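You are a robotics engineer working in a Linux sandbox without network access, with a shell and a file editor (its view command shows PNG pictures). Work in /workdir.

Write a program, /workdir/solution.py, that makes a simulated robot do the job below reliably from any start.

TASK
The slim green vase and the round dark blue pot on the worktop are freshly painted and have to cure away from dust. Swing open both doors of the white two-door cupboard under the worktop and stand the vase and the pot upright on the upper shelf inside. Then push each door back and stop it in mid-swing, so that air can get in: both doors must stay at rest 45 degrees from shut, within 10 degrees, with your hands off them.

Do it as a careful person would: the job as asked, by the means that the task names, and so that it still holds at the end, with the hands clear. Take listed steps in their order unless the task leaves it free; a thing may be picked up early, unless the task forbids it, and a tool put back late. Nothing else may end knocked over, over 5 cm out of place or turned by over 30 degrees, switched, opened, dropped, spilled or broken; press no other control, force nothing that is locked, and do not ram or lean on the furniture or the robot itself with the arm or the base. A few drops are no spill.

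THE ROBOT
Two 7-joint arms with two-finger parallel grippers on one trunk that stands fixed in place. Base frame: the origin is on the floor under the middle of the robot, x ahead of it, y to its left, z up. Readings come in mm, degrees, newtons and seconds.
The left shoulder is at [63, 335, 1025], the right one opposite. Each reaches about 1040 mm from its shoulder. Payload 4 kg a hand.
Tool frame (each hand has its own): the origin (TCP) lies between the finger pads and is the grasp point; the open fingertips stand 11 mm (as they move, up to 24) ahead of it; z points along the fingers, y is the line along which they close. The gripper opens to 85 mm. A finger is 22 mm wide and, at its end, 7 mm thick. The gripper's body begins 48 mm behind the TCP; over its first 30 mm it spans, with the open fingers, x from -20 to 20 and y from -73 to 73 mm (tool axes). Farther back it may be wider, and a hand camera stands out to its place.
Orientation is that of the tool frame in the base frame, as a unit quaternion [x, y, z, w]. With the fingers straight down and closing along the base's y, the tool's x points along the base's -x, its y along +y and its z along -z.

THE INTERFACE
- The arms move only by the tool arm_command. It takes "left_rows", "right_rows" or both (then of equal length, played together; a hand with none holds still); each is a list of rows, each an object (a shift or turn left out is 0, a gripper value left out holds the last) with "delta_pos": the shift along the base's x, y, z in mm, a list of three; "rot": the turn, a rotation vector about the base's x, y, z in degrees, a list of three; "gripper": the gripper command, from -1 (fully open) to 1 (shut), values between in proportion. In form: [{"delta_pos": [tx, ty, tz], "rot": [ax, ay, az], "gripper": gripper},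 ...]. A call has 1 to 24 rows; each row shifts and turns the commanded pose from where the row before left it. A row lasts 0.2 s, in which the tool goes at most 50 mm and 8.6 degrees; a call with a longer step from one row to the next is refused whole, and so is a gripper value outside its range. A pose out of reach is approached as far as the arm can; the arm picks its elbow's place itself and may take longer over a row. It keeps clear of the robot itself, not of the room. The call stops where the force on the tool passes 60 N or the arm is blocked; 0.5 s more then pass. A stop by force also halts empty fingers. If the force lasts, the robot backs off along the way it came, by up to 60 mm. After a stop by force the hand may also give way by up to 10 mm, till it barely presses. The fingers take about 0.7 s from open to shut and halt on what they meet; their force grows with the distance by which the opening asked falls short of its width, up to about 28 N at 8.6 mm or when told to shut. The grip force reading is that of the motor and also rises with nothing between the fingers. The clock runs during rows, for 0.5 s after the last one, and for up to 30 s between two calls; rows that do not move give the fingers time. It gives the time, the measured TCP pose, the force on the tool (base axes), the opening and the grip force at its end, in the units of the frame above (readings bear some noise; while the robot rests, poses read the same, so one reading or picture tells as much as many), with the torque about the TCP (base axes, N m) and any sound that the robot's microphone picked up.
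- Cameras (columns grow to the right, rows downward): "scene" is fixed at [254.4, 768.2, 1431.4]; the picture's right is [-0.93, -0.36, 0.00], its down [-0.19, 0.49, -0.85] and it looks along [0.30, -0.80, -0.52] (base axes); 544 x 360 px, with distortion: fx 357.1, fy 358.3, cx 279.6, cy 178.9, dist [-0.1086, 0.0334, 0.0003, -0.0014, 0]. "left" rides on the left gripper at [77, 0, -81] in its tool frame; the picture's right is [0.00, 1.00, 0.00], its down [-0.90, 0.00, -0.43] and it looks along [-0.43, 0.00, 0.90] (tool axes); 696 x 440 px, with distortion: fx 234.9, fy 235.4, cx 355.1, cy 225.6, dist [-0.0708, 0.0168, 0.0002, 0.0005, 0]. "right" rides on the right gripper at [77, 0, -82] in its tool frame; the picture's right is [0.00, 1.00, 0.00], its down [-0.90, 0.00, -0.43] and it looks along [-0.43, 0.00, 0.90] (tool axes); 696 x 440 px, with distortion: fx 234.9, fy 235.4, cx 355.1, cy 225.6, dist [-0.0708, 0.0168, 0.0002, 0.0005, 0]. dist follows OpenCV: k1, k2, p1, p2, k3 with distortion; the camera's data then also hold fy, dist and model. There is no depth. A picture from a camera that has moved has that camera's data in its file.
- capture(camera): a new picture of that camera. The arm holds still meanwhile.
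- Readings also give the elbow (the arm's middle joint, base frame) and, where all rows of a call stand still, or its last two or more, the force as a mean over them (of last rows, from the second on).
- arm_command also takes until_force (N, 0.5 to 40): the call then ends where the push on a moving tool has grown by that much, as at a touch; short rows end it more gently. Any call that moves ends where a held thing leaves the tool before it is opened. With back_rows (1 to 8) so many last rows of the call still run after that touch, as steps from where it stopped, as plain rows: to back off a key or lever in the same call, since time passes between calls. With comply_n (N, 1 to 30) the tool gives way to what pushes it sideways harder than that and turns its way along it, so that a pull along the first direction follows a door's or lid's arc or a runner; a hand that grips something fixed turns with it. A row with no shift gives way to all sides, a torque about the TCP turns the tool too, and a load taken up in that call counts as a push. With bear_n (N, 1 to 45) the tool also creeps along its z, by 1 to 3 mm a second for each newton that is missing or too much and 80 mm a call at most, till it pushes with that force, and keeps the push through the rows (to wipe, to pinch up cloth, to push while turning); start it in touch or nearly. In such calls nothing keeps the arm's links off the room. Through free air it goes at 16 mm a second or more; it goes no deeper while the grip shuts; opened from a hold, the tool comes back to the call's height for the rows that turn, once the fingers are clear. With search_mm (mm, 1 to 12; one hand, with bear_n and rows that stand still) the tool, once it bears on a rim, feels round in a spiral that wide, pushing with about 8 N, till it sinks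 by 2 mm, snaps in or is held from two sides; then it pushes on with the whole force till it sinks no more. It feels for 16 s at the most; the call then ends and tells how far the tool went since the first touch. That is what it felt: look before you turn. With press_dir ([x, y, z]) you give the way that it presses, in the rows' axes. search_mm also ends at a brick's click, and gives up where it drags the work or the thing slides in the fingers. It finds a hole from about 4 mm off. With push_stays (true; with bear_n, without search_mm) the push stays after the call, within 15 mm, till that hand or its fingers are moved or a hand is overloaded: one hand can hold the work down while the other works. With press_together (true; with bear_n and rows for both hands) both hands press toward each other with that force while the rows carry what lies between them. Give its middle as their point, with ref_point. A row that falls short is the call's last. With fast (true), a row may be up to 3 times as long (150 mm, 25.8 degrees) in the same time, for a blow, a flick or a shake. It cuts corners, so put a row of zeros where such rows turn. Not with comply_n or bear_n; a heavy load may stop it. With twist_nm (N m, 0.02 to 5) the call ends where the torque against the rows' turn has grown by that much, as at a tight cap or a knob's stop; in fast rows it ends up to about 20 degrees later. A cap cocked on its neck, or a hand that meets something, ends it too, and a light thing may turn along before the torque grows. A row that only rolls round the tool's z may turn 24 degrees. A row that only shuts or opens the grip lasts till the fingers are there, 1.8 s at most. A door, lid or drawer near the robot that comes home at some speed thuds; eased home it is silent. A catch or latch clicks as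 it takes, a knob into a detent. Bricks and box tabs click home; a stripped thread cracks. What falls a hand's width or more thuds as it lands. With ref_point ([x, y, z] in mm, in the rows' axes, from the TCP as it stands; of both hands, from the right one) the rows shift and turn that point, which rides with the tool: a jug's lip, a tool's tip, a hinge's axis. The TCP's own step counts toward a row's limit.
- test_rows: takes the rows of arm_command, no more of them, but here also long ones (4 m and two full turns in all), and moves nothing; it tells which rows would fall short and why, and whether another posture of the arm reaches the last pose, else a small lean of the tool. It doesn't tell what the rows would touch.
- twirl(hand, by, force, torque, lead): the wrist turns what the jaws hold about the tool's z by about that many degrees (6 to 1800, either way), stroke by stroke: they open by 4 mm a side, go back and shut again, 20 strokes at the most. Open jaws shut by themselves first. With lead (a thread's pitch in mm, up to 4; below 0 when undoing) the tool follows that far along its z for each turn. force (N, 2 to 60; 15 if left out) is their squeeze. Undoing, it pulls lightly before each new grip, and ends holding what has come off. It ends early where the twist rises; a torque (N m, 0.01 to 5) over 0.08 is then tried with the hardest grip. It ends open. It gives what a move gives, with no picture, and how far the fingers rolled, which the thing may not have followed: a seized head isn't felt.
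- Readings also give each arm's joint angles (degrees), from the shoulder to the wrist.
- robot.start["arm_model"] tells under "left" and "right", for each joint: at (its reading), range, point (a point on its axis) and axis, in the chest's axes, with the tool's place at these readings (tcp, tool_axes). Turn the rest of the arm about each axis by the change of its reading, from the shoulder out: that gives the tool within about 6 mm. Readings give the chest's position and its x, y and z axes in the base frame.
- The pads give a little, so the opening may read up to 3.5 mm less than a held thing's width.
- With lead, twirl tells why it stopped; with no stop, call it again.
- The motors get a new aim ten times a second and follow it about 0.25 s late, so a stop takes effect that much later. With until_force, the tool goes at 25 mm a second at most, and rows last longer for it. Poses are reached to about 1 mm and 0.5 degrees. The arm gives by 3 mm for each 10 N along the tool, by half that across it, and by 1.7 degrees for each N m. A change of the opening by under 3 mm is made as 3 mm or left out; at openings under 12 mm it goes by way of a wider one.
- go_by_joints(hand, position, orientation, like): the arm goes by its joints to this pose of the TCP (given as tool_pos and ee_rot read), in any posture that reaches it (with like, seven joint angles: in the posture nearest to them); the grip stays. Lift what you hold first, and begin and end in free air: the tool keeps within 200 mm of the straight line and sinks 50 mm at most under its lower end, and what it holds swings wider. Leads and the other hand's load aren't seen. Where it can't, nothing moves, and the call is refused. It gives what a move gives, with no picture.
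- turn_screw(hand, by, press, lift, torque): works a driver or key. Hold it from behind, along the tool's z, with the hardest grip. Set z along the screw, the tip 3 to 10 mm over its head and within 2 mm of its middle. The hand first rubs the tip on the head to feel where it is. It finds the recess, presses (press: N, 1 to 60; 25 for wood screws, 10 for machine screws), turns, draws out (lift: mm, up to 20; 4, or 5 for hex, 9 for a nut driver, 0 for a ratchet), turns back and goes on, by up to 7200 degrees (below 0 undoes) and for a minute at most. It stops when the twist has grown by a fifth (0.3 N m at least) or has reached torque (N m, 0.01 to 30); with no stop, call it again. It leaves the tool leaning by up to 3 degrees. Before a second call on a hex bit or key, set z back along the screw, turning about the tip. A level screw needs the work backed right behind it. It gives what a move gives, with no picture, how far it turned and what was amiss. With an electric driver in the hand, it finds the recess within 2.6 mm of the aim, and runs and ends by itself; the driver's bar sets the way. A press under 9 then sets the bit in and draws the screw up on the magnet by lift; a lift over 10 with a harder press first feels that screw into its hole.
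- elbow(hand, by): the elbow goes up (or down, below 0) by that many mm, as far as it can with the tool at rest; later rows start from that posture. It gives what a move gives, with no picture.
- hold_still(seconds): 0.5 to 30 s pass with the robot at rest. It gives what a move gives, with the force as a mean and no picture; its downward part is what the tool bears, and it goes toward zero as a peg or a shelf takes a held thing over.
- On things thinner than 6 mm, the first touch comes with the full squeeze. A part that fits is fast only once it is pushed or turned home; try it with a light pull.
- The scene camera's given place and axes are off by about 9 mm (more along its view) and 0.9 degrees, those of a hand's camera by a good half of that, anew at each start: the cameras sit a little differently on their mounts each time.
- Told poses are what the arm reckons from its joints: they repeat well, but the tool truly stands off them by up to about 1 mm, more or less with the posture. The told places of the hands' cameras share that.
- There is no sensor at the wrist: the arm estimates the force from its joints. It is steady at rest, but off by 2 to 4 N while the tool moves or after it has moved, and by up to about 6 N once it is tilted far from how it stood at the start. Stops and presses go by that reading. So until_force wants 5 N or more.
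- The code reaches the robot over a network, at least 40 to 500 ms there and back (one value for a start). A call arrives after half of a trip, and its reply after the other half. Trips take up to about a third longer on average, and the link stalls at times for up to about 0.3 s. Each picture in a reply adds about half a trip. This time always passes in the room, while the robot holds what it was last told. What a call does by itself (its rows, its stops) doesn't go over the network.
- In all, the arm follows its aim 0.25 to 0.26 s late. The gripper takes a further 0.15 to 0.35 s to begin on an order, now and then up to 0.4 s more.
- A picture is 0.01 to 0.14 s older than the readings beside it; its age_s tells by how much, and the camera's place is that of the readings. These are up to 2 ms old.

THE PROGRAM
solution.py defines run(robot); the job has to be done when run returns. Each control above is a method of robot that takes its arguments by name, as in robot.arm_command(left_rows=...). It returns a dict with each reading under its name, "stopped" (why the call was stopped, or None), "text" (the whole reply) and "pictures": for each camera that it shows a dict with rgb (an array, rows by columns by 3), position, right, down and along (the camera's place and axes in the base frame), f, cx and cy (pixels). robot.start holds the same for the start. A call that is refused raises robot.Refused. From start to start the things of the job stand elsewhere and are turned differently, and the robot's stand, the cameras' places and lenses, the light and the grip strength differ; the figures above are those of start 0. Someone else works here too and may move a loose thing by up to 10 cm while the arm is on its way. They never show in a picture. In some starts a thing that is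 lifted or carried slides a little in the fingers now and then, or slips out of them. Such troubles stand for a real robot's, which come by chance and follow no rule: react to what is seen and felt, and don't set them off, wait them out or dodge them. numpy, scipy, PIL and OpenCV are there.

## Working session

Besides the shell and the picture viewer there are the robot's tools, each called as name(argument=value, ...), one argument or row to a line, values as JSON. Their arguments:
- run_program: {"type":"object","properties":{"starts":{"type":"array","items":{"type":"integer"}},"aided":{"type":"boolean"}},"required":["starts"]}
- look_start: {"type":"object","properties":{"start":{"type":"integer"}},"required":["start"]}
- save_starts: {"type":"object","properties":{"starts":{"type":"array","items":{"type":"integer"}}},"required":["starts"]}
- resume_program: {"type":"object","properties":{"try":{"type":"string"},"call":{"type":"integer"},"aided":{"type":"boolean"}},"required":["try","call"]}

Start 0 reads:
time: 0.0
left_tool_pos: [543.1, 14.0, 1070.8]
left_ee_rot: [0.002, 1.0, 0.0, 0.0]
left_contact_force: [0.0, 0.0, 0.0]
left_torque: [0.0, 0.0, 0.0]
left_gripper_width: 85.1
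left_gripper_force: 0.1
left_joint angles: [28.0, 39.6, -13.2, 45.7, 8.4, 95.4, 142.7]
left_elbow: [298.9, 208.8, 1350.1]
right_tool_pos: [386.5, -430.6, 1110.5]
right_ee_rot: [0.0, 1.0, 0.0, 0.001]
right_contact_force: [0.0, 0.0, 0.0]
right_torque: [0.0, 0.0, 0.0]
right_gripper_width: 85.1
right_gripper_force: 0.1
right_joint angles: [55.0, 18.9, 97.6, 92.4, -18.7, 90.1, -137.0]
right_elbow: [151.9, -220.9, 1421.0]
chest position: [-0.0, -0.1, 1024.8]
chest axes: [[1.0, 0.0, 0.0], [0.0, 1.0, 0.0], [0.0, 0.0, 1.0]]
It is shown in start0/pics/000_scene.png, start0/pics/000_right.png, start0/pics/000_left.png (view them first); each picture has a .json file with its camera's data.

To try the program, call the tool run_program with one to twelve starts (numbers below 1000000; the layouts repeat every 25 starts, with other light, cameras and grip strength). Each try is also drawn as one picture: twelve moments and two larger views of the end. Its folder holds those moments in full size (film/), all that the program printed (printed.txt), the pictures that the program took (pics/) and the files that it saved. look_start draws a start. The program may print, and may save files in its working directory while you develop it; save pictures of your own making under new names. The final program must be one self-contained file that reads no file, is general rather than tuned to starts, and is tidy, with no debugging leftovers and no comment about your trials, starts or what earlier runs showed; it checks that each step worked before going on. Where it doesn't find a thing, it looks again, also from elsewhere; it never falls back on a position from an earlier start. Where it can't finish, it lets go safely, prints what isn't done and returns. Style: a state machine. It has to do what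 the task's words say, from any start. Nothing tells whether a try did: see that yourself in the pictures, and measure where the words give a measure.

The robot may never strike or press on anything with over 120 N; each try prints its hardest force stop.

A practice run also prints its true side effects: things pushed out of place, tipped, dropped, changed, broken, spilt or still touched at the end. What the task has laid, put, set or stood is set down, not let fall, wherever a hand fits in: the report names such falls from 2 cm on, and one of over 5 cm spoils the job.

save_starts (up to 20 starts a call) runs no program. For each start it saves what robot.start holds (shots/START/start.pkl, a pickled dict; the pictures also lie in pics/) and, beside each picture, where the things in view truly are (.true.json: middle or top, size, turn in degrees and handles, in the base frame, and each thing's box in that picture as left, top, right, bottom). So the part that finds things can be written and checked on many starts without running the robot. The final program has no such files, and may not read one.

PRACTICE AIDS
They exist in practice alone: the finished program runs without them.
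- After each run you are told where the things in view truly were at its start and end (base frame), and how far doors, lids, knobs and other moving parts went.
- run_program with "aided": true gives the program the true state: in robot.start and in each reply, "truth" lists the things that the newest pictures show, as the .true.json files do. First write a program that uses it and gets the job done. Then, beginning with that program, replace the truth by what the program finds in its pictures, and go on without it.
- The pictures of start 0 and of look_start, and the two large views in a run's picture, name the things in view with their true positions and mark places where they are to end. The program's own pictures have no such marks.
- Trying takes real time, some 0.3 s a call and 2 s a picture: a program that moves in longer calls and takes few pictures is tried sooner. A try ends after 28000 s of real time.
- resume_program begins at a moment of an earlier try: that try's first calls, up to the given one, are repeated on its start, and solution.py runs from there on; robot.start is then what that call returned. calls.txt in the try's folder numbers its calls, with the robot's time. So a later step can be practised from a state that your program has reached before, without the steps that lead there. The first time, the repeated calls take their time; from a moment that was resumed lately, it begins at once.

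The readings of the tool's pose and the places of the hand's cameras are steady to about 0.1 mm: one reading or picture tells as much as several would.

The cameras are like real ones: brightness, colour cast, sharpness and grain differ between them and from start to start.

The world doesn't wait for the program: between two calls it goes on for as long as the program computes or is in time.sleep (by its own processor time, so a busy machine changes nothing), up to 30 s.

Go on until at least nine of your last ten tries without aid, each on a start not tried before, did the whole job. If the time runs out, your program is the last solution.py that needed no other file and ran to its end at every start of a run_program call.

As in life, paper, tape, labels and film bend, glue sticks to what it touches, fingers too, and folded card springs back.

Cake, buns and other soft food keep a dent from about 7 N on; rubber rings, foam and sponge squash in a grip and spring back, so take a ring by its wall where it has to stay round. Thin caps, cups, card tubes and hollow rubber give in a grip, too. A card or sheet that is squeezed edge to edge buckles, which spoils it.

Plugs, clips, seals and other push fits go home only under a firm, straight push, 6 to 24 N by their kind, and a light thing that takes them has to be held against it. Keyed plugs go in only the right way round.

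```bash
cd /workdir; ls -laR . | head -50; cat start0/pics/*.json; nproc; free -g; python3 -c "import cv2, numpy, scipy; print(cv2.__version__, numpy.__version__, scipy.__version__)"; python3 --version; pip list 2>/dev/null
```

```text
.:
total 16
drwxr-xr-x  4 agent agent 4096 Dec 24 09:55 .
drwxr-xr-x 22 root  root  4096 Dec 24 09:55 ..
drwxr-xr-x  2 agent agent 4096 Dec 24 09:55 pics
drwxr-xr-x  3 agent agent 4096 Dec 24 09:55 start0

./pics:
total 8
drwxr-xr-x 2 agent agent 4096 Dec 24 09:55 .
drwxr-xr-x 4 agent agent 4096 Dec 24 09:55 ..

./start0:
total 12
drwxr-xr-x 3 agent agent 4096 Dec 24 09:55 .
drwxr-xr-x 4 agent agent 4096 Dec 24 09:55 ..
drwxr-xr-x 2 agent agent 4096 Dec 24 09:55 pics

./start0/pics:
total 1132
drwxr-xr-x 2 agent agent   4096 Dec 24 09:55 .
drwxr-xr-x 3 agent agent   4096 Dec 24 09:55 ..
-rw-r--r-- 1 agent agent    270 Jan  1  1970 000_left.json
-rw-r--r-- 1 agent agent 464087 Jan  1  1970 000_left.png
-rw-r--r-- 1 agent agent    273 Jan  1  1970 000_right.json
-rw-r--r-- 1 agent agent 370962 Jan  1  1970 000_right.png
-rw-r--r-- 1 agent agent    274 Jan  1  1970 000_scene.json
-rw-r--r-- 1 agent agent 295868 Jan  1  1970 000_scene.png
{"position": [466.1, 12.9, 1152.9], "right": [0.0038, 1.0, 0.0007], "down": [0.9021, -0.0038, 0.4314], "along": [0.4314, -0.001, -0.9021], "f": 234.9, "cx": 355.1, "cy": 225.6, "fy": 235.4, "dist": [-0.0708, 0.0168, 0.0002, 0.0005, 0], "model": "radial", "age_s": 0.048}{"position": [309.3, -430.9, 1191.5], "right": [0.0017, 1.0, 0.0004], "down": [0.9018, -0.0018, 0.4321], "along": [0.4322, -0.0004, -0.9018], "f": 234.9, "cx": 355.1, "cy": 225.6, "fy": 235.4, "dist": [-0.0708, 0.0168, 0.0002, 0.0005, 0], "model": "radial", "age_s": 0.029}{"position": [254.4, 768.2, 1431.4], "right": [-0.9343, -0.3564, 0.0], "down":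 [-0.1861, 0.4879, -0.8528], "along": [0.304, -0.7968, -0.5222], "f": 357.1, "cx": 279.6, "cy": 178.9, "fy": 358.3, "dist": [-0.1086, 0.0334, 0.0003, -0.0014, 0], "model": "radial", "age_s": 0.08}2
               total        used        free      shared  buff/cache   available
Mem:               3           0           3           0           0           3
Swap:              0           0           0
4.12.0 2.3.5 1.16.1
Python 3.13.15
```

View /workdir/start0/pics/000_scene.png

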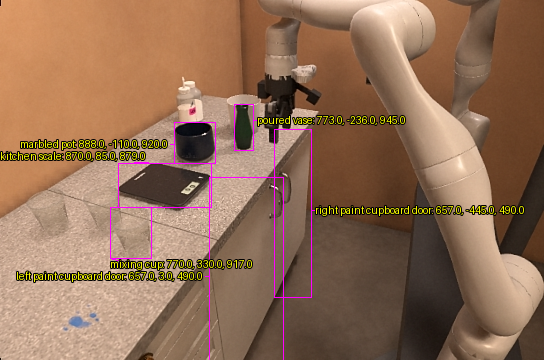

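View /workdir/start0/pics/000_left.png

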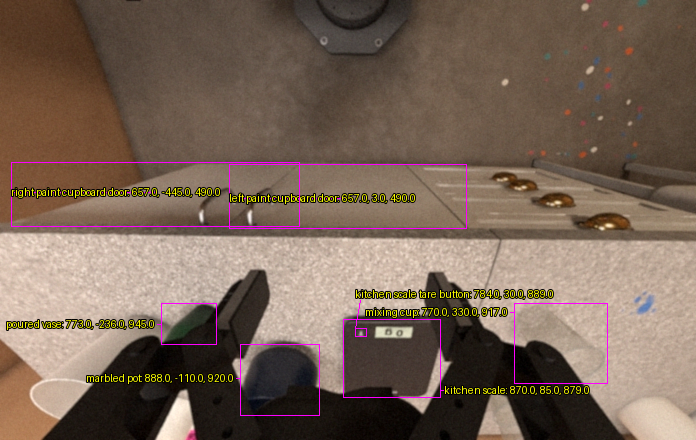

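View /workdir/start0/pics/000_right.png

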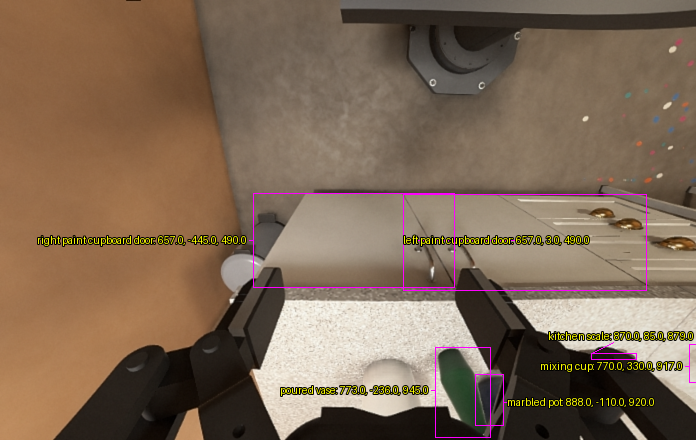

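save_starts(
  starts=[0,1,2,3,4,5,6,7,8,9,10,11,12,13,14,15,16,17,18,19],
)

```text
shots/0: start.pkl, pics/000_scene.true.json, pics/000_right.true.json, pics/000_left.true.json
shots/1: start.pkl, pics/000_scene.true.json, pics/000_right.true.json, pics/000_left.true.json
shots/2: start.pkl, pics/000_scene.true.json, pics/000_right.true.json, pics/000_left.true.json
shots/3: start.pkl, pics/000_scene.true.json, pics/000_right.true.json, pics/000_left.true.json
shots/4: start.pkl, pics/000_scene.true.json, pics/000_right.true.json, pics/000_left.true.json
shots/5: start.pkl, pics/000_scene.true.json, pics/000_right.true.json, pics/000_left.true.json
shots/6: start.pkl, pics/000_scene.true.json, pics/000_right.true.json, pics/000_left.true.json
shots/7: start.pkl, pics/000_scene.true.json, pics/000_right.true.json, pics/000_left.true.json
shots/8: start.pkl, pics/000_scene.true.json, pics/000_right.true.json, pics/000_left.true.json
shots/9: start.pkl, pics/000_scene.true.json, pics/000_right.true.json, pics/000_left.true.json
shots/10: start.pkl, pics/000_scene.true.json, pics/000_right.true.json, pics/000_left.true.json
shots/11: start.pkl, pics/000_scene.true.json, pics/000_right.true.json, pics/000_left.true.json
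shots/12: start.pkl, pics/000_scene.true.json, pics/000_right.true.json, pics/000_left.true.json
shots/13: start.pkl, pics/000_scene.true.json, pics/000_right.true.json, pics/000_left.true.json
shots/14: start.pkl, pics/000_scene.true.json, pics/000_right.true.json, pics/000_left.true.json
shots/15: start.pkl, pics/000_scene.true.json, pics/000_right.true.json, pics/000_left.true.json
shots/16: start.pkl, pics/000_scene.true.json, pics/000_right.true.json, pics/000_left.true.json
shots/17: start.pkl, pics/000_scene.true.json, pics/000_right.true.json, pics/000_left.true.json
shots/18: start.pkl, pics/000_scene.true.json, pics/000_right.true.json, pics/000_left.true.json
shots/19: start.pkl, pics/000_scene.true.json, pics/000_right.true.json, pics/000_left.true.json
```

look_start(
  start=1,
)

```text
time: 0.0
left_tool_pos: [453.7, 77.2, 1113.1]
left_ee_rot: [-0.001, 1.0, 0.0, 0.001]
left_contact_force: [0.0, 0.0, 0.0]
left_torque: [0.0, 0.0, 0.0]
left_gripper_width: 85.1
left_gripper_force: 0.2
left_joint angles: [22.1, 22.4, -17.2, 67.2, 6.5, 91.2, 142.0]
left_elbow: [209.0, 276.1, 1414.9]
right_tool_pos: [353.7, -293.8, 1199.7]
right_ee_rot: [0.0, 1.0, 0.0, 0.0]
right_contact_force: [0.0, 0.0, 0.0]
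right_torque: [0.0, 0.0, 0.0]
right_gripper_width: 85.1
right_gripper_force: 0.1
right_joint angles: [109.8, -24.6, 65.2, 81.4, 23.4, 107.9, 140.9]
right_elbow: [125.7, -487.0, 1409.9]
chest position: [-0.1, -0.0, 1024.7]
chest axes: [[1.0, 0.0, 0.0], [0.0, 1.0, 0.0], [0.0, 0.0, 1.0]]
pictures: runs/002_start1/pics/000_scene.png, runs/002_start1/pics/000_right.png, runs/002_start1/pics/000_left.png
```

```bash
cd /workdir; ls -R shots/0 runs; for c in scene left right; do echo; cat shots/0/pics/000_$c.true.json; done; python3 -c "
import pickle
d=pickle.load(open('shots/0/start.pkl','rb'))
for k,v in d.items():
    if k=='pictures':
        for c,p in v.items(): print(c,{a:(b if a!='rgb' else b.shape) for a,b in p.items()})
    else: print(k,':',v)
"
```

```text
runs:
002_start1

runs/002_start1:
pics

runs/002_start1/pics:
000_left.json
000_left.png
000_right.json
000_right.png
000_scene.json
000_scene.png

shots/0:
pics
start.pkl

shots/0/pics:
000_left.json
000_left.png
000_left.true.json
000_right.json
000_right.png
000_right.true.json
000_scene.json
000_scene.png
000_scene.true.json

{"time_s": 0.0, "things": [{"name": "left paint cupboard door", "centre": [657.0, 3.0, 490.0], "handles": [[608.0, -174.0, 707.0]], "moves": "turns", "axis": [0.0, 0.0, -1.0], "pivot": [648.0, 228.0, 490.0], "now": 0.0, "shut_open": [0.0, 108.0], "box": [209, 177, 283, 372]}, {"name": "right paint cupboard door", "centre": [657.0, -445.0, 490.0], "handles": [[608.0, -267.0, 707.0]], "moves": "turns", "axis": [0.0, 0.0, 1.0], "pivot": [648.0, -670.0, 490.0], "now": 0.0, "shut_open": [0.0, 108.0], "box": [274, 129, 311, 297]}, {"name": "poured vase", "centre": [773.0, -236.0, 945.0], "size": [67.0, 65.0, 151.0], "yaw": -84.0, "tilt": 0, "foot_top_z": [870.0, 1021.0], "box": [234, 104, 253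, 150]}, {"name": "marbled pot", "centre": [888.0, -110.0, 920.0], "size": [129.0, 126.0, 100.0], "yaw": 8.0, "tilt": 0, "foot_top_z": [870.0, 970.0], "box": [174, 122, 215, 163]}, {"name": "kitchen scale tare button", "centre": [784.0, 30.0, 889.0], "handles": [[784.0, 30.0, 891.0]], "moves": "slides", "axis": [0.0, 0.0, -1.0], "now": -0.0, "shut_open": [0.0, 2.0]}, {"name": "kitchen scale", "centre": [870.0, 85.0, 879.0], "size": [170.0, 220.0, 18.0], "yaw": -90.0, "tilt": 0, "foot_top_z": [870.0, 888.0], "box": [118, 163, 211, 207]}, {"name": "mixing cup", "centre": [770.0, 330.0, 917.0], "size": [79.0, 79.0, 94.0], "yaw": 0.0, "tilt": 0, "foot_top_z": [870.0, 964.0], "box": [110, 207, 151, 258]}]}
{"time_s": 0.0, "things": [{"name": "left paint cupboard door", "centre": [657.0, 3.0, 490.0], "handles": [[608.0, -174.0, 707.0]], "moves": "turns", "axis": [0.0, 0.0, -1.0], "pivot": [648.0, 228.0, 490.0], "now": 0.0, "shut_open": [0.0, 108.0], "box": [229, 164, 466, 228]}, {"name": "right paint cupboard door", "centre": [657.0, -445.0, 490.0], "handles": [[608.0, -267.0, 707.0]], "moves": "turns", "axis": [0.0, 0.0, 1.0], "pivot": [648.0, -670.0, 490.0], "now": 0.0, "shut_open": [0.0, 108.0], "box": [11, 162, 299, 226]}, {"name": "poured vase", "centre": [773.0, -236.0, 945.0], "size": [67.0, 65.0, 151.0], "yaw": -84.0, "tilt": 0, "foot_top_z": [870.0, 1021.0], "box": [161, 303, 216, 344]}, {"name": "marbled pot", "centre": [888.0, -110.0, 920.0], "size": [129.0, 126.0, 100.0], "yaw": 8.0, "tilt": 0, "foot_top_z": [870.0, 970.0], "box": [240, 344, 319, 415]}, {"name": "kitchen scale tare button", "centre": [784.0, 30.0, 889.0], "handles": [[784.0, 30.0, 891.0]], "moves": "slides", "axis": [0.0, 0.0, -1.0], "now": -0.0, "shut_open": [0.0, 2.0], "box": [355, 328, 366, 336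]}, {"name": "kitchen scale", "centre": [870.0, 85.0, 879.0], "size": [170.0, 220.0, 18.0], "yaw": -90.0, "tilt": 0, "foot_top_z": [870.0, 888.0], "box": [343, 319, 440, 397]}, {"name": "mixing cup", "centre": [770.0, 330.0, 917.0], "size": [79.0, 79.0, 94.0], "yaw": 0.0, "tilt": 0, "foot_top_z": [870.0, 964.0], "box": [514, 303, 607, 383]}]}
{"time_s": 0.0, "things": [{"name": "left paint cupboard door", "centre": [657.0, 3.0, 490.0], "handles": [[608.0, -174.0, 707.0]], "moves": "turns", "axis": [0.0, 0.0, -1.0], "pivot": [648.0, 228.0, 490.0], "now": 0.0, "shut_open": [0.0, 108.0], "box": [403, 194, 646, 290]}, {"name": "right paint cupboard door", "centre": [657.0, -445.0, 490.0], "handles": [[608.0, -267.0, 707.0]], "moves": "turns", "axis": [0.0, 0.0, 1.0], "pivot": [648.0, -670.0, 490.0], "now": 0.0, "shut_open": [0.0, 108.0], "box": [253, 193, 454, 287]}, {"name": "poured vase", "centre": [773.0, -236.0, 945.0], "size": [67.0, 65.0, 151.0], "yaw": -84.0, "tilt": 0, "foot_top_z": [870.0, 1021.0], "box": [435, 347, 490, 437]}, {"name": "marbled pot", "centre": [888.0, -110.0, 920.0], "size": [129.0, 126.0, 100.0], "yaw": 8.0, "tilt": 0, "foot_top_z": [870.0, 970.0], "box": [475, 374, 503, 425]}, {"name": "kitchen scale tare button", "centre": [784.0, 30.0, 889.0], "handles": [[784.0, 30.0, 891.0]], "moves": "slides", "axis": [0.0, 0.0, -1.0], "now": -0.0, "shut_open": [0.0, 2.0]}, {"name": "kitchen scale", "centre": [870.0, 85.0, 879.0], "size": [170.0, 220.0, 18.0], "yaw": -90.0, "tilt": 0, "foot_top_z": [870.0, 888.0], "box": [591, 353, 636, 359]}, {"name": "mixing cup", "centre": [770.0, 330.0, 917.0], "size": [79.0, 79.0, 94.0], "yaw": 0.0, "tilt": 0, "foot_top_z": [870.0, 964.0], "box": [689, 344, 720, 382]}]}stopped : None
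text : time: 0.0
left_tool_pos: [543.1, 14.0, 1070.8]
left_ee_rot: [0.002, 1.0, 0.0, 0.0]
left_contact_force: [0.0, 0.0, 0.0]
left_torque: [0.0, 0.0, 0.0]
left_gripper_width: 85.1
left_gripper_force: 0.1
left_joint angles: [28.0, 39.6, -13.2, 45.7, 8.4, 95.4, 142.7]
left_elbow: [298.9, 208.8, 1350.1]
right_tool_pos: [386.5, -430.6, 1110.5]
right_ee_rot: [0.0, 1.0, 0.0, 0.001]
right_contact_force: [0.0, 0.0, 0.0]
right_torque: [0.0, 0.0, 0.0]
right_gripper_width: 85.1
right_gripper_force: 0.1
right_joint angles: [55.0, 18.9, 97.6, 92.4, -18.7, 90.1, -137.0]
right_elbow: [151.9, -220.9, 1421.0]
chest position: [-0.0, -0.1, 1024.8]
chest axes: [[1.0, 0.0, 0.0], [0.0, 1.0, 0.0], [0.0, 0.0, 1.0]]
time : 0.0
left_tool_pos : [543.1, 14.0, 1070.8]
left_ee_rot : [0.002, 1.0, 0.0, 0.0]
left_contact_force : [0.0, 0.0, 0.0]
left_torque : [0.0, 0.0, 0.0]
left_gripper_width : 85.1
left_gripper_force : 0.1
left_joint angles : [28.0, 39.6, -13.2, 45.7, 8.4, 95.4, 142.7]
left_elbow : [298.9, 208.8, 1350.1]
right_tool_pos : [386.5, -430.6, 1110.5]
right_ee_rot : [0.0, 1.0, 0.0, 0.001]
right_contact_force : [0.0, 0.0, 0.0]
right_torque : [0.0, 0.0, 0.0]
right_gripper_width : 85.1
right_gripper_force : 0.1
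right_joint angles : [55.0, 18.9, 97.6, 92.4, -18.7, 90.1, -137.0]
right_elbow : [151.9, -220.9, 1421.0]
chest position : [-0.0, -0.1, 1024.8]
chest axes : [[1.0, 0.0, 0.0], [0.0, 1.0, 0.0], [0.0, 0.0, 1.0]]
scene {'position': array([ 254.4,  768.2, 1431.4]), 'right': array([-0.9343, -0.3564,  0.    ]), 'down': array([-0.1861,  0.4879, -0.8528]), 'along': array([ 0.304 , -0.7968, -0.5222]), 'f': 357.1, 'cx': 279.6, 'cy': 178.9, 'fy': 358.3, 'dist': array([-0.1086,  0.0334,  0.0003, -0.0014,  0.    ]), 'model': 'radial', 'age_s': 0.08, 'rgb': (360, 544, 3)}
right {'position': array([ 309.3, -430.9, 1191.5]), 'right': array([1.7e-03, 1.0e+00, 4.0e-04]), 'down': array([ 0.9018, -0.0018,  0.4321]), 'along': array([ 4.322e-01, -4.000e-04, -9.018e-01]), 'f': 234.9, 'cx': 355.1, 'cy': 225.6, 'fy': 235.4, 'dist': array([-0.0708,  0.0168,  0.0002,  0.0005,  0.    ]), 'model': 'radial', 'age_s': 0.029, 'rgb': (440, 696, 3)}
left {'position': array([ 466.1,   12.9, 1152.9]), 'right': array([3.8e-03, 1.0e+00, 7.0e-04]), 'down': array([ 0.9021, -0.0038,  0.4314]), 'along': array([ 0.4314, -0.001 , -0.9021]), 'f': 234.9, 'cx': 355.1, 'cy': 225.6, 'fy': 235.4, 'dist': array([-0.0708,  0.0168,  0.0002,  0.0005,  0.    ]), 'model': 'radial', 'age_s': 0.048, 'rgb': (440, 696, 3)}
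arm_model : {'left': {'at': [28.02, 39.63, -13.17, 45.67, 8.45, 95.39, 142.72], 'range': [[-175.0, 175.0], [-126.0, 126.0], [-175.0, 175.0], [2.0, 145.0], [-175.0, 175.0], [-117.0, 117.0], [-175.0, 175.0]], 'point': [[60.0, 330.0, -128.4], [62.5, 334.7, 0.0], [184.0, 277.3, 162.0], [298.5, 209.4, 325.0], [459.4, 78.3, 345.5], [543.0, 14.0, 355.5], [543.0, 14.0, 188.0]], 'axis': [[0.0, 0.0, -1.0], [0.4697, 0.8828, 0.0], [0.563, -0.2996, 0.7702], [0.6123, 0.7772, -0.1453], [0.7905, -0.6052, 0.094], [0.6079, 0.7941, 0.001], [0.0006, 0.0008, -1.0]], 'slides': [False, False, False, False, False, False, False], 'tcp': [543.1, 14.1, 46.0], 'tool_axes': [[-1.0, 0.0027, -0.0006], [0.0027, 1.0, 0.0008], [0.0006, 0.0008, -1.0]]}, 'right': {'at': [55.02, 18.87, 97.64, 92.4, -18.74, 90.13, -137.05], 'range': [[-175.0, 175.0], [-126.0, 126.0], [-175.0, 175.0], [2.0, 145.0], [-175.0, 175.0], [-117.0, 117.0], [-175.0, 175.0]], 'point': [[60.0, -330.0, -128.4], [64.4, -333.1, 0.0], [108.6, -281.0, 199.1], [151.7, -220.9, 396.1], [308.3, -358.6, 394.8], [385.9, -430.7, 395.1], [386.3, -430.5, 227.6]], 'axis': [[0.0, 0.0, 1.0], [-0.8194, 0.5733, 0.0], [-0.1854, -0.2649, -0.9463], [0.6467, 0.6922, -0.3205], [-0.7315, 0.6819, -0.0033], [0.6819, 0.7315, 0.0009], [-0.0014, 0.0, 1.0]], 'slides': [False, False, False, False, False, False, False], 'tcp': [386.5, -430.5, 85.6], 'tool_axes': [[-1.0, 0.0006, -0.0014], [0.0006, 1.0, 0.0], [0.0014, 0.0, -1.0]]}}
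```

save_starts(
  starts=[20,21,22,23,24],
)

```text
shots/20: start.pkl, pics/000_scene.true.json, pics/000_right.true.json, pics/000_left.true.json
shots/21: start.pkl, pics/000_scene.true.json, pics/000_right.true.json, pics/000_left.true.json
shots/22: start.pkl, pics/000_scene.true.json, pics/000_right.true.json, pics/000_left.true.json
shots/23: start.pkl, pics/000_scene.true.json, pics/000_right.true.json, pics/000_left.true.json
shots/24: start.pkl, pics/000_scene.true.json, pics/000_right.true.json, pics/000_left.true.json
```

```bash
cd /workdir; cat > tab.py <<'E'
import json,pickle,numpy as np
for s in range(25):
    T={}
    for c in ['scene','left','right']:
        for t in json.load(open(f'shots/{s}/pics/000_{c}.true.json'))['things']: T[t['name']]=t
    d=pickle.load(open(f'shots/{s}/start.pkl','rb'))
    L=T['left paint cupboard door'];R=T['right paint cupboard door']
    print(s,'L',L['pivot'],L['handles'],L['shut_open'],L['now'],'R',R['pivot'],R['handles'],R['now'])
    for n in T:
        if 'door' not in n and 'button' not in n: print('    ',n,T[n]['centre'],T[n].get('size'),T[n].get('yaw'))
    print('    tools',d['left_tool_pos'],d['right_tool_pos'],d['chest position'],d['pictures']['scene']['position'],d['pictures']['scene']['along'])
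E
python3 tab.py
python3 -c "
from PIL import Image
for k,r in enumerate([range(0,9),range(9,18),range(18,25)]):
    M=Image.new('RGB',(544*3,360*3))
    for i,s in enumerate(r):
        M.paste(Image.open(f'shots/{s}/pics/000_scene.png'),((i%3)*544,(i//3)*360))
    M.save(f'/tmp/m{k}.png')
"
```

```text
0 L [648.0, 228.0, 490.0] [[608.0, -174.0, 707.0]] [0.0, 108.0] 0.0 R [648.0, -670.0, 490.0] [[608.0, -267.0, 707.0]] 0.0
     poured vase [773.0, -236.0, 945.0] [67.0, 65.0, 151.0] -84.0
     marbled pot [888.0, -110.0, 920.0] [129.0, 126.0, 100.0] 8.0
     kitchen scale [870.0, 85.0, 879.0] [170.0, 220.0, 18.0] -90.0
     mixing cup [770.0, 330.0, 917.0] [79.0, 79.0, 94.0] 0.0
    tools [543.1, 14.0, 1070.8] [386.5, -430.6, 1110.5] [-0.0, -0.1, 1024.8] [ 254.4  768.2 1431.4] [ 0.304  -0.7968 -0.5222]
1 L [648.0, 328.0, 490.0] [[608.0, -74.0, 707.0]] [0.0, 108.0] 0.0 R [648.0, -569.0, 490.0] [[608.0, -167.0, 707.0]] 0.0
     poured vase [670.0, -244.0, 945.0] [67.0, 65.0, 151.0] -131.0
     marbled pot [882.0, -220.0, 920.0] [129.0, 126.0, 100.0] -172.0
    tools [453.7, 77.2, 1113.1] [353.7, -293.8, 1199.7] [-0.1, -0.0, 1024.7] [ 358.2  683.7 1711.9] [ 0.1805 -0.6394 -0.7474]
2 L [648.0, 228.0, 490.0] [[608.0, -174.0, 707.0]] [0.0, 108.0] 0.0 R [648.0, -670.0, 490.0] [[608.0, -267.0, 707.0]] 0.0
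     poured vase [874.0, -138.0, 945.0] [67.0, 65.0, 151.0] -37.0
     marbled pot [676.0, -253.0, 920.0] [129.0, 126.0, 100.0] -177.0
     kitchen scale [870.0, 118.0, 879.0] [170.0, 220.0, 18.0] -90.0
     rinse tub [830.0, -332.0, 930.0] [126.0, 123.0, 120.0] 0.0
    tools [542.0, -39.6, 1098.3] [384.6, -427.3, 1109.8] [-0.1, -0.0, 1024.8] [ 406.2  793.9 1465.3] [ 0.1664 -0.8209 -0.5463]
3 L [648.0, 628.0, 490.0] [[608.0, 226.0, 707.0]] [0.0, 108.0] 0.0 R [648.0, -269.0, 490.0] [[608.0, 133.0, 707.0]] 0.0
     poured vase [868.0, 221.0, 945.0] [67.0, 65.0, 151.0] 60.0
     marbled pot [693.0, 250.0, 920.0] [129.0, 126.0, 100.0] 0.0
     rinse tub [773.0, -50.0, 930.0] [126.0, 123.0, 120.0] 0.0
    tools [370.8, 397.1, 1172.1] [375.8, 4.0, 1122.5] [-0.0, 0.0, 1024.9] [ 121.4 1072.5 1482.2] [ 0.358  -0.7357 -0.575 ]
4 L [698.0, 478.0, 490.0] [[658.0, 76.0, 707.0]] [0.0, 108.0] 0.0 R [698.0, -420.0, 490.0] [[658.0, -17.0, 707.0]] 0.0
     poured vase [733.0, -105.0, 945.0] [67.0, 65.0, 151.0] -30.0
     marbled pot [755.0, 52.0, 920.0] [129.0, 126.0, 100.0] -104.0
    tools [427.2, 169.2, 1095.7] [431.2, -162.2, 1091.8] [-0.1, 0.0, 1024.9] [ 391.7  853.4 1694.4] [ 0.0938 -0.6841 -0.7234]
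5 L [748.0, 478.0, 490.0] [[708.0, 76.0, 707.0]] [0.0, 108.0] 0.0 R [748.0, -420.0, 490.0] [[708.0, -17.0, 707.0]] 0.0
     poured vase [779.0, -145.0, 945.0] [67.0, 65.0, 151.0] 175.0
     marbled pot [793.0, 104.0, 920.0] [129.0, 126.0, 100.0] -67.0
    tools [400.6, 225.8, 1172.1] [434.7, -149.2, 1111.9] [0.0, -0.1, 1024.9] [-377.9 1280.9 1881.1] [ 0.4849 -0.6841 -0.5449]
6 L [698.0, 528.0, 490.0] [[658.0, 126.0, 707.0]] [0.0, 108.0] 0.0 R [698.0, -369.0, 490.0] [[658.0, 33.0, 707.0]] 0.0
     poured vase [724.0, 59.0, 945.0] [67.0, 65.0, 151.0] 122.0
     marbled pot [800.0, 195.0, 920.0] [129.0, 126.0, 100.0] 0.0
    tools [467.3, 277.9, 1094.8] [357.2, -116.0, 1182.0] [0.0, -0.2, 1024.9] [ 359.6  812.6 1761.7] [ 0.1899 -0.5624 -0.8048]
7 L [748.0, 428.0, 490.0] [[708.0, 26.0, 707.0]] [0.0, 108.0] 0.0 R [748.0, -470.0, 490.0] [[708.0, -67.0, 707.0]] 0.0
     poured vase [804.0, -289.0, 945.0] [67.0, 65.0, 151.0] 80.0
     marbled pot [850.0, -42.0, 920.0] [129.0, 126.0, 100.0] 0.0
    tools [445.9, 112.7, 1101.0] [333.4, -174.1, 1195.5] [0.0, 0.1, 1024.8] [ 448.8 1001.7 1440.6] [ 0.0979 -0.8638 -0.4943]
8 L [439.0, 407.0, 490.0] [[695.0, 94.0, 707.0]] [0.0, 108.0] 0.0 R [1073.0, -228.0, 490.0] [[760.0, 28.0, 707.0]] 0.0
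     poured vase [810.0, 144.0, 945.0] [67.0, 65.0, 151.0] -174.0
     marbled pot [884.0, 246.0, 920.0] [129.0, 126.0, 100.0] -44.0
     mixing cup [453.0, 566.0, 917.0] [79.0, 79.0, 94.0] 45.0
    tools [405.5, 216.8, 1096.7] [436.5, -143.3, 1123.0] [-0.1, 0.1, 1024.7] [ 454.9 -548.9 1802.4] [ 0.0742  0.4811 -0.8735]
9 L [748.0, 478.0, 490.0] [[708.0, 76.0, 707.0]] [0.0, 108.0] 0.0 R [748.0, -420.0, 490.0] [[708.0, -17.0, 707.0]] 0.0
     poured vase [766.0, -45.0, 945.0] [67.0, 65.0, 151.0] 173.0
     marbled pot [833.0, 146.0, 920.0] [129.0, 126.0, 100.0] 20.0
    tools [423.4, 179.2, 1113.7] [434.9, -149.3, 1116.2] [0.1, -0.0, 1024.9] [ 316.4  981.6 1479.3] [ 0.2248 -0.7997 -0.5567]
10 L [748.0, 478.0, 490.0] [[708.0, 76.0, 707.0]] [0.0, 108.0] 0.0 R [748.0, -420.0, 490.0] [[708.0, -17.0, 707.0]] 0.0
     poured vase [761.0, -79.0, 945.0] [67.0, 65.0, 151.0] 126.0
     marbled pot [850.0, 235.0, 920.0] [129.0, 126.0, 100.0] 0.0
    tools [348.1, 141.8, 1163.9] [443.4, -121.0, 1096.4] [0.0, 0.2, 1024.8] [ 100.4  668.  1667.9] [ 0.4407 -0.5181 -0.733 ]
11 L [698.0, 478.0, 490.0] [[658.0, 76.0, 707.0]] [0.0, 108.0] 0.0 R [698.0, -420.0, 490.0] [[658.0, -17.0, 707.0]] 0.0
     poured vase [764.0, -153.0, 945.0] [67.0, 65.0, 151.0] 99.0
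     marbled pot [909.0, -114.0, 920.0] [129.0, 126.0, 100.0] 5.0
    tools [349.7, 138.3, 1157.0] [404.2, -219.3, 1156.6] [0.0, -0.1, 1024.9] [ 123.7  791.6 1613.9] [ 0.35   -0.6505 -0.674 ]
12 L [698.0, 528.0, 490.0] [[658.0, 126.0, 707.0]] [0.0, 108.0] 0.0 R [698.0, -369.0, 490.0] [[658.0, 33.0, 707.0]] 0.0
     poured vase [719.0, -244.0, 945.0] [67.0, 65.0, 151.0] -114.0
     marbled pot [800.0, 79.0, 920.0] [129.0, 126.0, 100.0] 0.0
    tools [396.2, 233.2, 1175.9] [344.4, -150.1, 1184.2] [0.3, -0.0, 1024.9] [ -48.3  802.1 1498.8] [ 0.4263 -0.6448 -0.6344]
13 L [439.0, 478.0, 490.0] [[695.0, 165.0, 707.0]] [0.0, 108.0] 0.0 R [1073.0, -157.0, 490.0] [[761.0, 99.0, 707.0]] 0.0
     poured vase [873.0, 355.0, 945.0] [67.0, 65.0, 151.0] -8.0
     marbled pot [713.0, 267.0, 920.0] [129.0, 126.0, 100.0] 104.0
    tools [397.0, 232.1, 1184.5] [366.8, -79.5, 1183.9] [-0.0, -0.0, 1024.8] [ 738.3 -767.5 1606.6] [-0.1271  0.7124 -0.6902]
14 L [648.0, 628.0, 490.0] [[608.0, 226.0, 707.0]] [0.0, 108.0] 0.0 R [648.0, -269.0, 490.0] [[608.0, 133.0, 707.0]] 0.0
     poured vase [858.0, -28.0, 945.0] [67.0, 65.0, 151.0] 71.0
     marbled pot [750.0, 128.0, 920.0] [129.0, 126.0, 100.0] 0.0
     rinse tub [830.0, -172.0, 930.0] [126.0, 123.0, 120.0] 0.0
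    tools [361.7, 283.4, 1197.9] [447.8, -103.1, 1117.7] [0.1, 0.1, 1024.9] [ 144.5 1043.  1545.5] [ 0.2977 -0.7372 -0.6065]
15 L [698.0, 478.0, 490.0] [[658.0, 76.0, 707.0]] [0.0, 108.0] 0.0 R [698.0, -420.0, 490.0] [[658.0, -17.0, 707.0]] 0.0
     poured vase [713.0, -228.0, 945.0] [67.0, 65.0, 151.0] 168.0
     marbled pot [850.0, -58.0, 920.0] [129.0, 126.0, 100.0] 49.0
    tools [426.0, 172.2, 1108.0] [400.3, -227.0, 1172.9] [0.2, 0.2, 1024.8] [ 177.4  720.  1713. ] [ 0.3145 -0.5854 -0.7473]
16 L [698.0, 478.0, 490.0] [[658.0, 76.0, 707.0]] [0.0, 108.0] 0.0 R [698.0, -420.0, 490.0] [[658.0, -17.0, 707.0]] 0.0
     poured vase [737.0, 14.0, 945.0] [67.0, 65.0, 151.0] 65.0
     marbled pot [769.0, 151.0, 920.0] [129.0, 126.0, 100.0] -94.0
    tools [348.9, 142.1, 1171.4] [441.0, -128.5, 1099.9] [0.1, 0.1, 1025.0] [ 169.6  592.9 1796.4] [ 0.3045 -0.445  -0.8422]
17 L [648.0, 628.0, 490.0] [[608.0, 226.0, 707.0]] [0.0, 108.0] 0.0 R [648.0, -269.0, 490.0] [[608.0, 133.0, 707.0]] 0.0
     poured vase [894.0, 111.0, 945.0] [67.0, 65.0, 151.0] 37.0
     marbled pot [729.0, 74.0, 920.0] [129.0, 126.0, 100.0] -25.0
    tools [386.2, 382.7, 1175.9] [368.0, -77.2, 1151.0] [-0.2, -0.1, 1024.9] [  59.9  841.1 1686.8] [ 0.3683 -0.5672 -0.7367]
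18 L [698.0, 478.0, 490.0] [[658.0, 76.0, 707.0]] [0.0, 108.0] 0.0 R [698.0, -420.0, 490.0] [[658.0, -17.0, 707.0]] 0.0
     poured vase [784.0, -193.0, 945.0] [67.0, 65.0, 151.0] 128.0
     marbled pot [816.0, 37.0, 920.0] [129.0, 126.0, 100.0] 35.0
    tools [356.9, 119.1, 1164.4] [409.3, -209.3, 1118.1] [0.0, 0.1, 1024.7] [ 139.9  754.4 1660.4] [ 0.3552 -0.6119 -0.7067]
19 L [648.0, 328.0, 490.0] [[608.0, -74.0, 707.0]] [0.0, 108.0] 0.0 R [648.0, -569.0, 490.0] [[608.0, -167.0, 707.0]] 0.0
     poured vase [877.0, -156.0, 945.0] [67.0, 65.0, 151.0] -9.0
     marbled pot [683.0, -117.0, 920.0] [129.0, 126.0, 100.0] 101.0
    tools [458.0, 37.4, 1184.9] [382.7, -256.2, 1121.7] [-0.2, -0.1, 1024.7] [ 285.2  803.8 1552.9] [ 0.2312 -0.7512 -0.6182]
20 L [698.0, 478.0, 490.0] [[658.0, 76.0, 707.0]] [0.0, 108.0] 0.0 R [698.0, -420.0, 490.0] [[658.0, -17.0, 707.0]] 0.0
     poured vase [764.0, 22.0, 945.0] [67.0, 65.0, 151.0] 125.0
     marbled pot [800.0, 178.0, 920.0] [129.0, 126.0, 100.0] 0.0
    tools [402.9, 221.7, 1113.8] [352.2, -132.0, 1192.0] [-0.1, -0.0, 1024.7] [ 191.6  891.4 1550.9] [ 0.2808 -0.722  -0.6323]
21 L [698.0, 578.0, 490.0] [[658.0, 176.0, 707.0]] [0.0, 108.0] 0.0 R [698.0, -319.0, 490.0] [[658.0, 83.0, 707.0]] 0.0
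     poured vase [946.0, 279.0, 945.0] [67.0, 65.0, 151.0] -42.0
     marbled pot [765.0, 254.0, 920.0] [129.0, 126.0, 100.0] -93.0
    tools [368.7, 275.1, 1134.0] [454.8, -69.6, 1071.1] [0.2, -0.1, 1024.8] [  45.4 1256.4 1721. ] [ 0.3757 -0.7045 -0.6022]
22 L [698.0, 478.0, 490.0] [[658.0, 76.0, 707.0]] [0.0, 108.0] 0.0 R [698.0, -420.0, 490.0] [[658.0, -17.0, 707.0]] 0.0
     poured vase [835.0, -181.0, 945.0] [67.0, 65.0, 151.0] 2.0
     marbled pot [872.0, -51.0, 920.0] [129.0, 126.0, 100.0] -164.0
    tools [415.6, 197.0, 1097.3] [343.0, -155.1, 1194.1] [-0.0, -0.0, 1024.7] [ 134.1  889.2 1510.6] [ 0.36   -0.7292 -0.5819]
23 L [648.0, 728.0, 490.0] [[608.0, 326.0, 707.0]] [0.0, 108.0] 0.0 R [648.0, -169.0, 490.0] [[608.0, 233.0, 707.0]] 0.0
     poured vase [727.0, 263.0, 945.0] [67.0, 65.0, 151.0] -142.0
     marbled pot [889.0, 146.0, 920.0] [129.0, 126.0, 100.0] 66.0
    tools [441.1, 432.9, 1118.2] [374.8, 31.2, 1070.9] [0.1, 0.0, 1024.8] [  32.  1073.9 2043. ] [ 0.2946 -0.4995 -0.8147]
24 L [748.0, 478.0, 490.0] [[708.0, 76.0, 707.0]] [0.0, 108.0] 0.0 R [748.0, -420.0, 490.0] [[708.0, -17.0, 707.0]] 0.0
     poured vase [803.0, -189.0, 945.0] [67.0, 65.0, 151.0] 92.0
     marbled pot [850.0, -33.0, 920.0] [129.0, 126.0, 100.0] 0.0
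    tools [424.0, 178.6, 1094.5] [434.9, -151.5, 1103.2] [0.0, 0.1, 1024.9] [ 343.2  924.3 1573.9] [ 0.1666 -0.7654 -0.6216]
```

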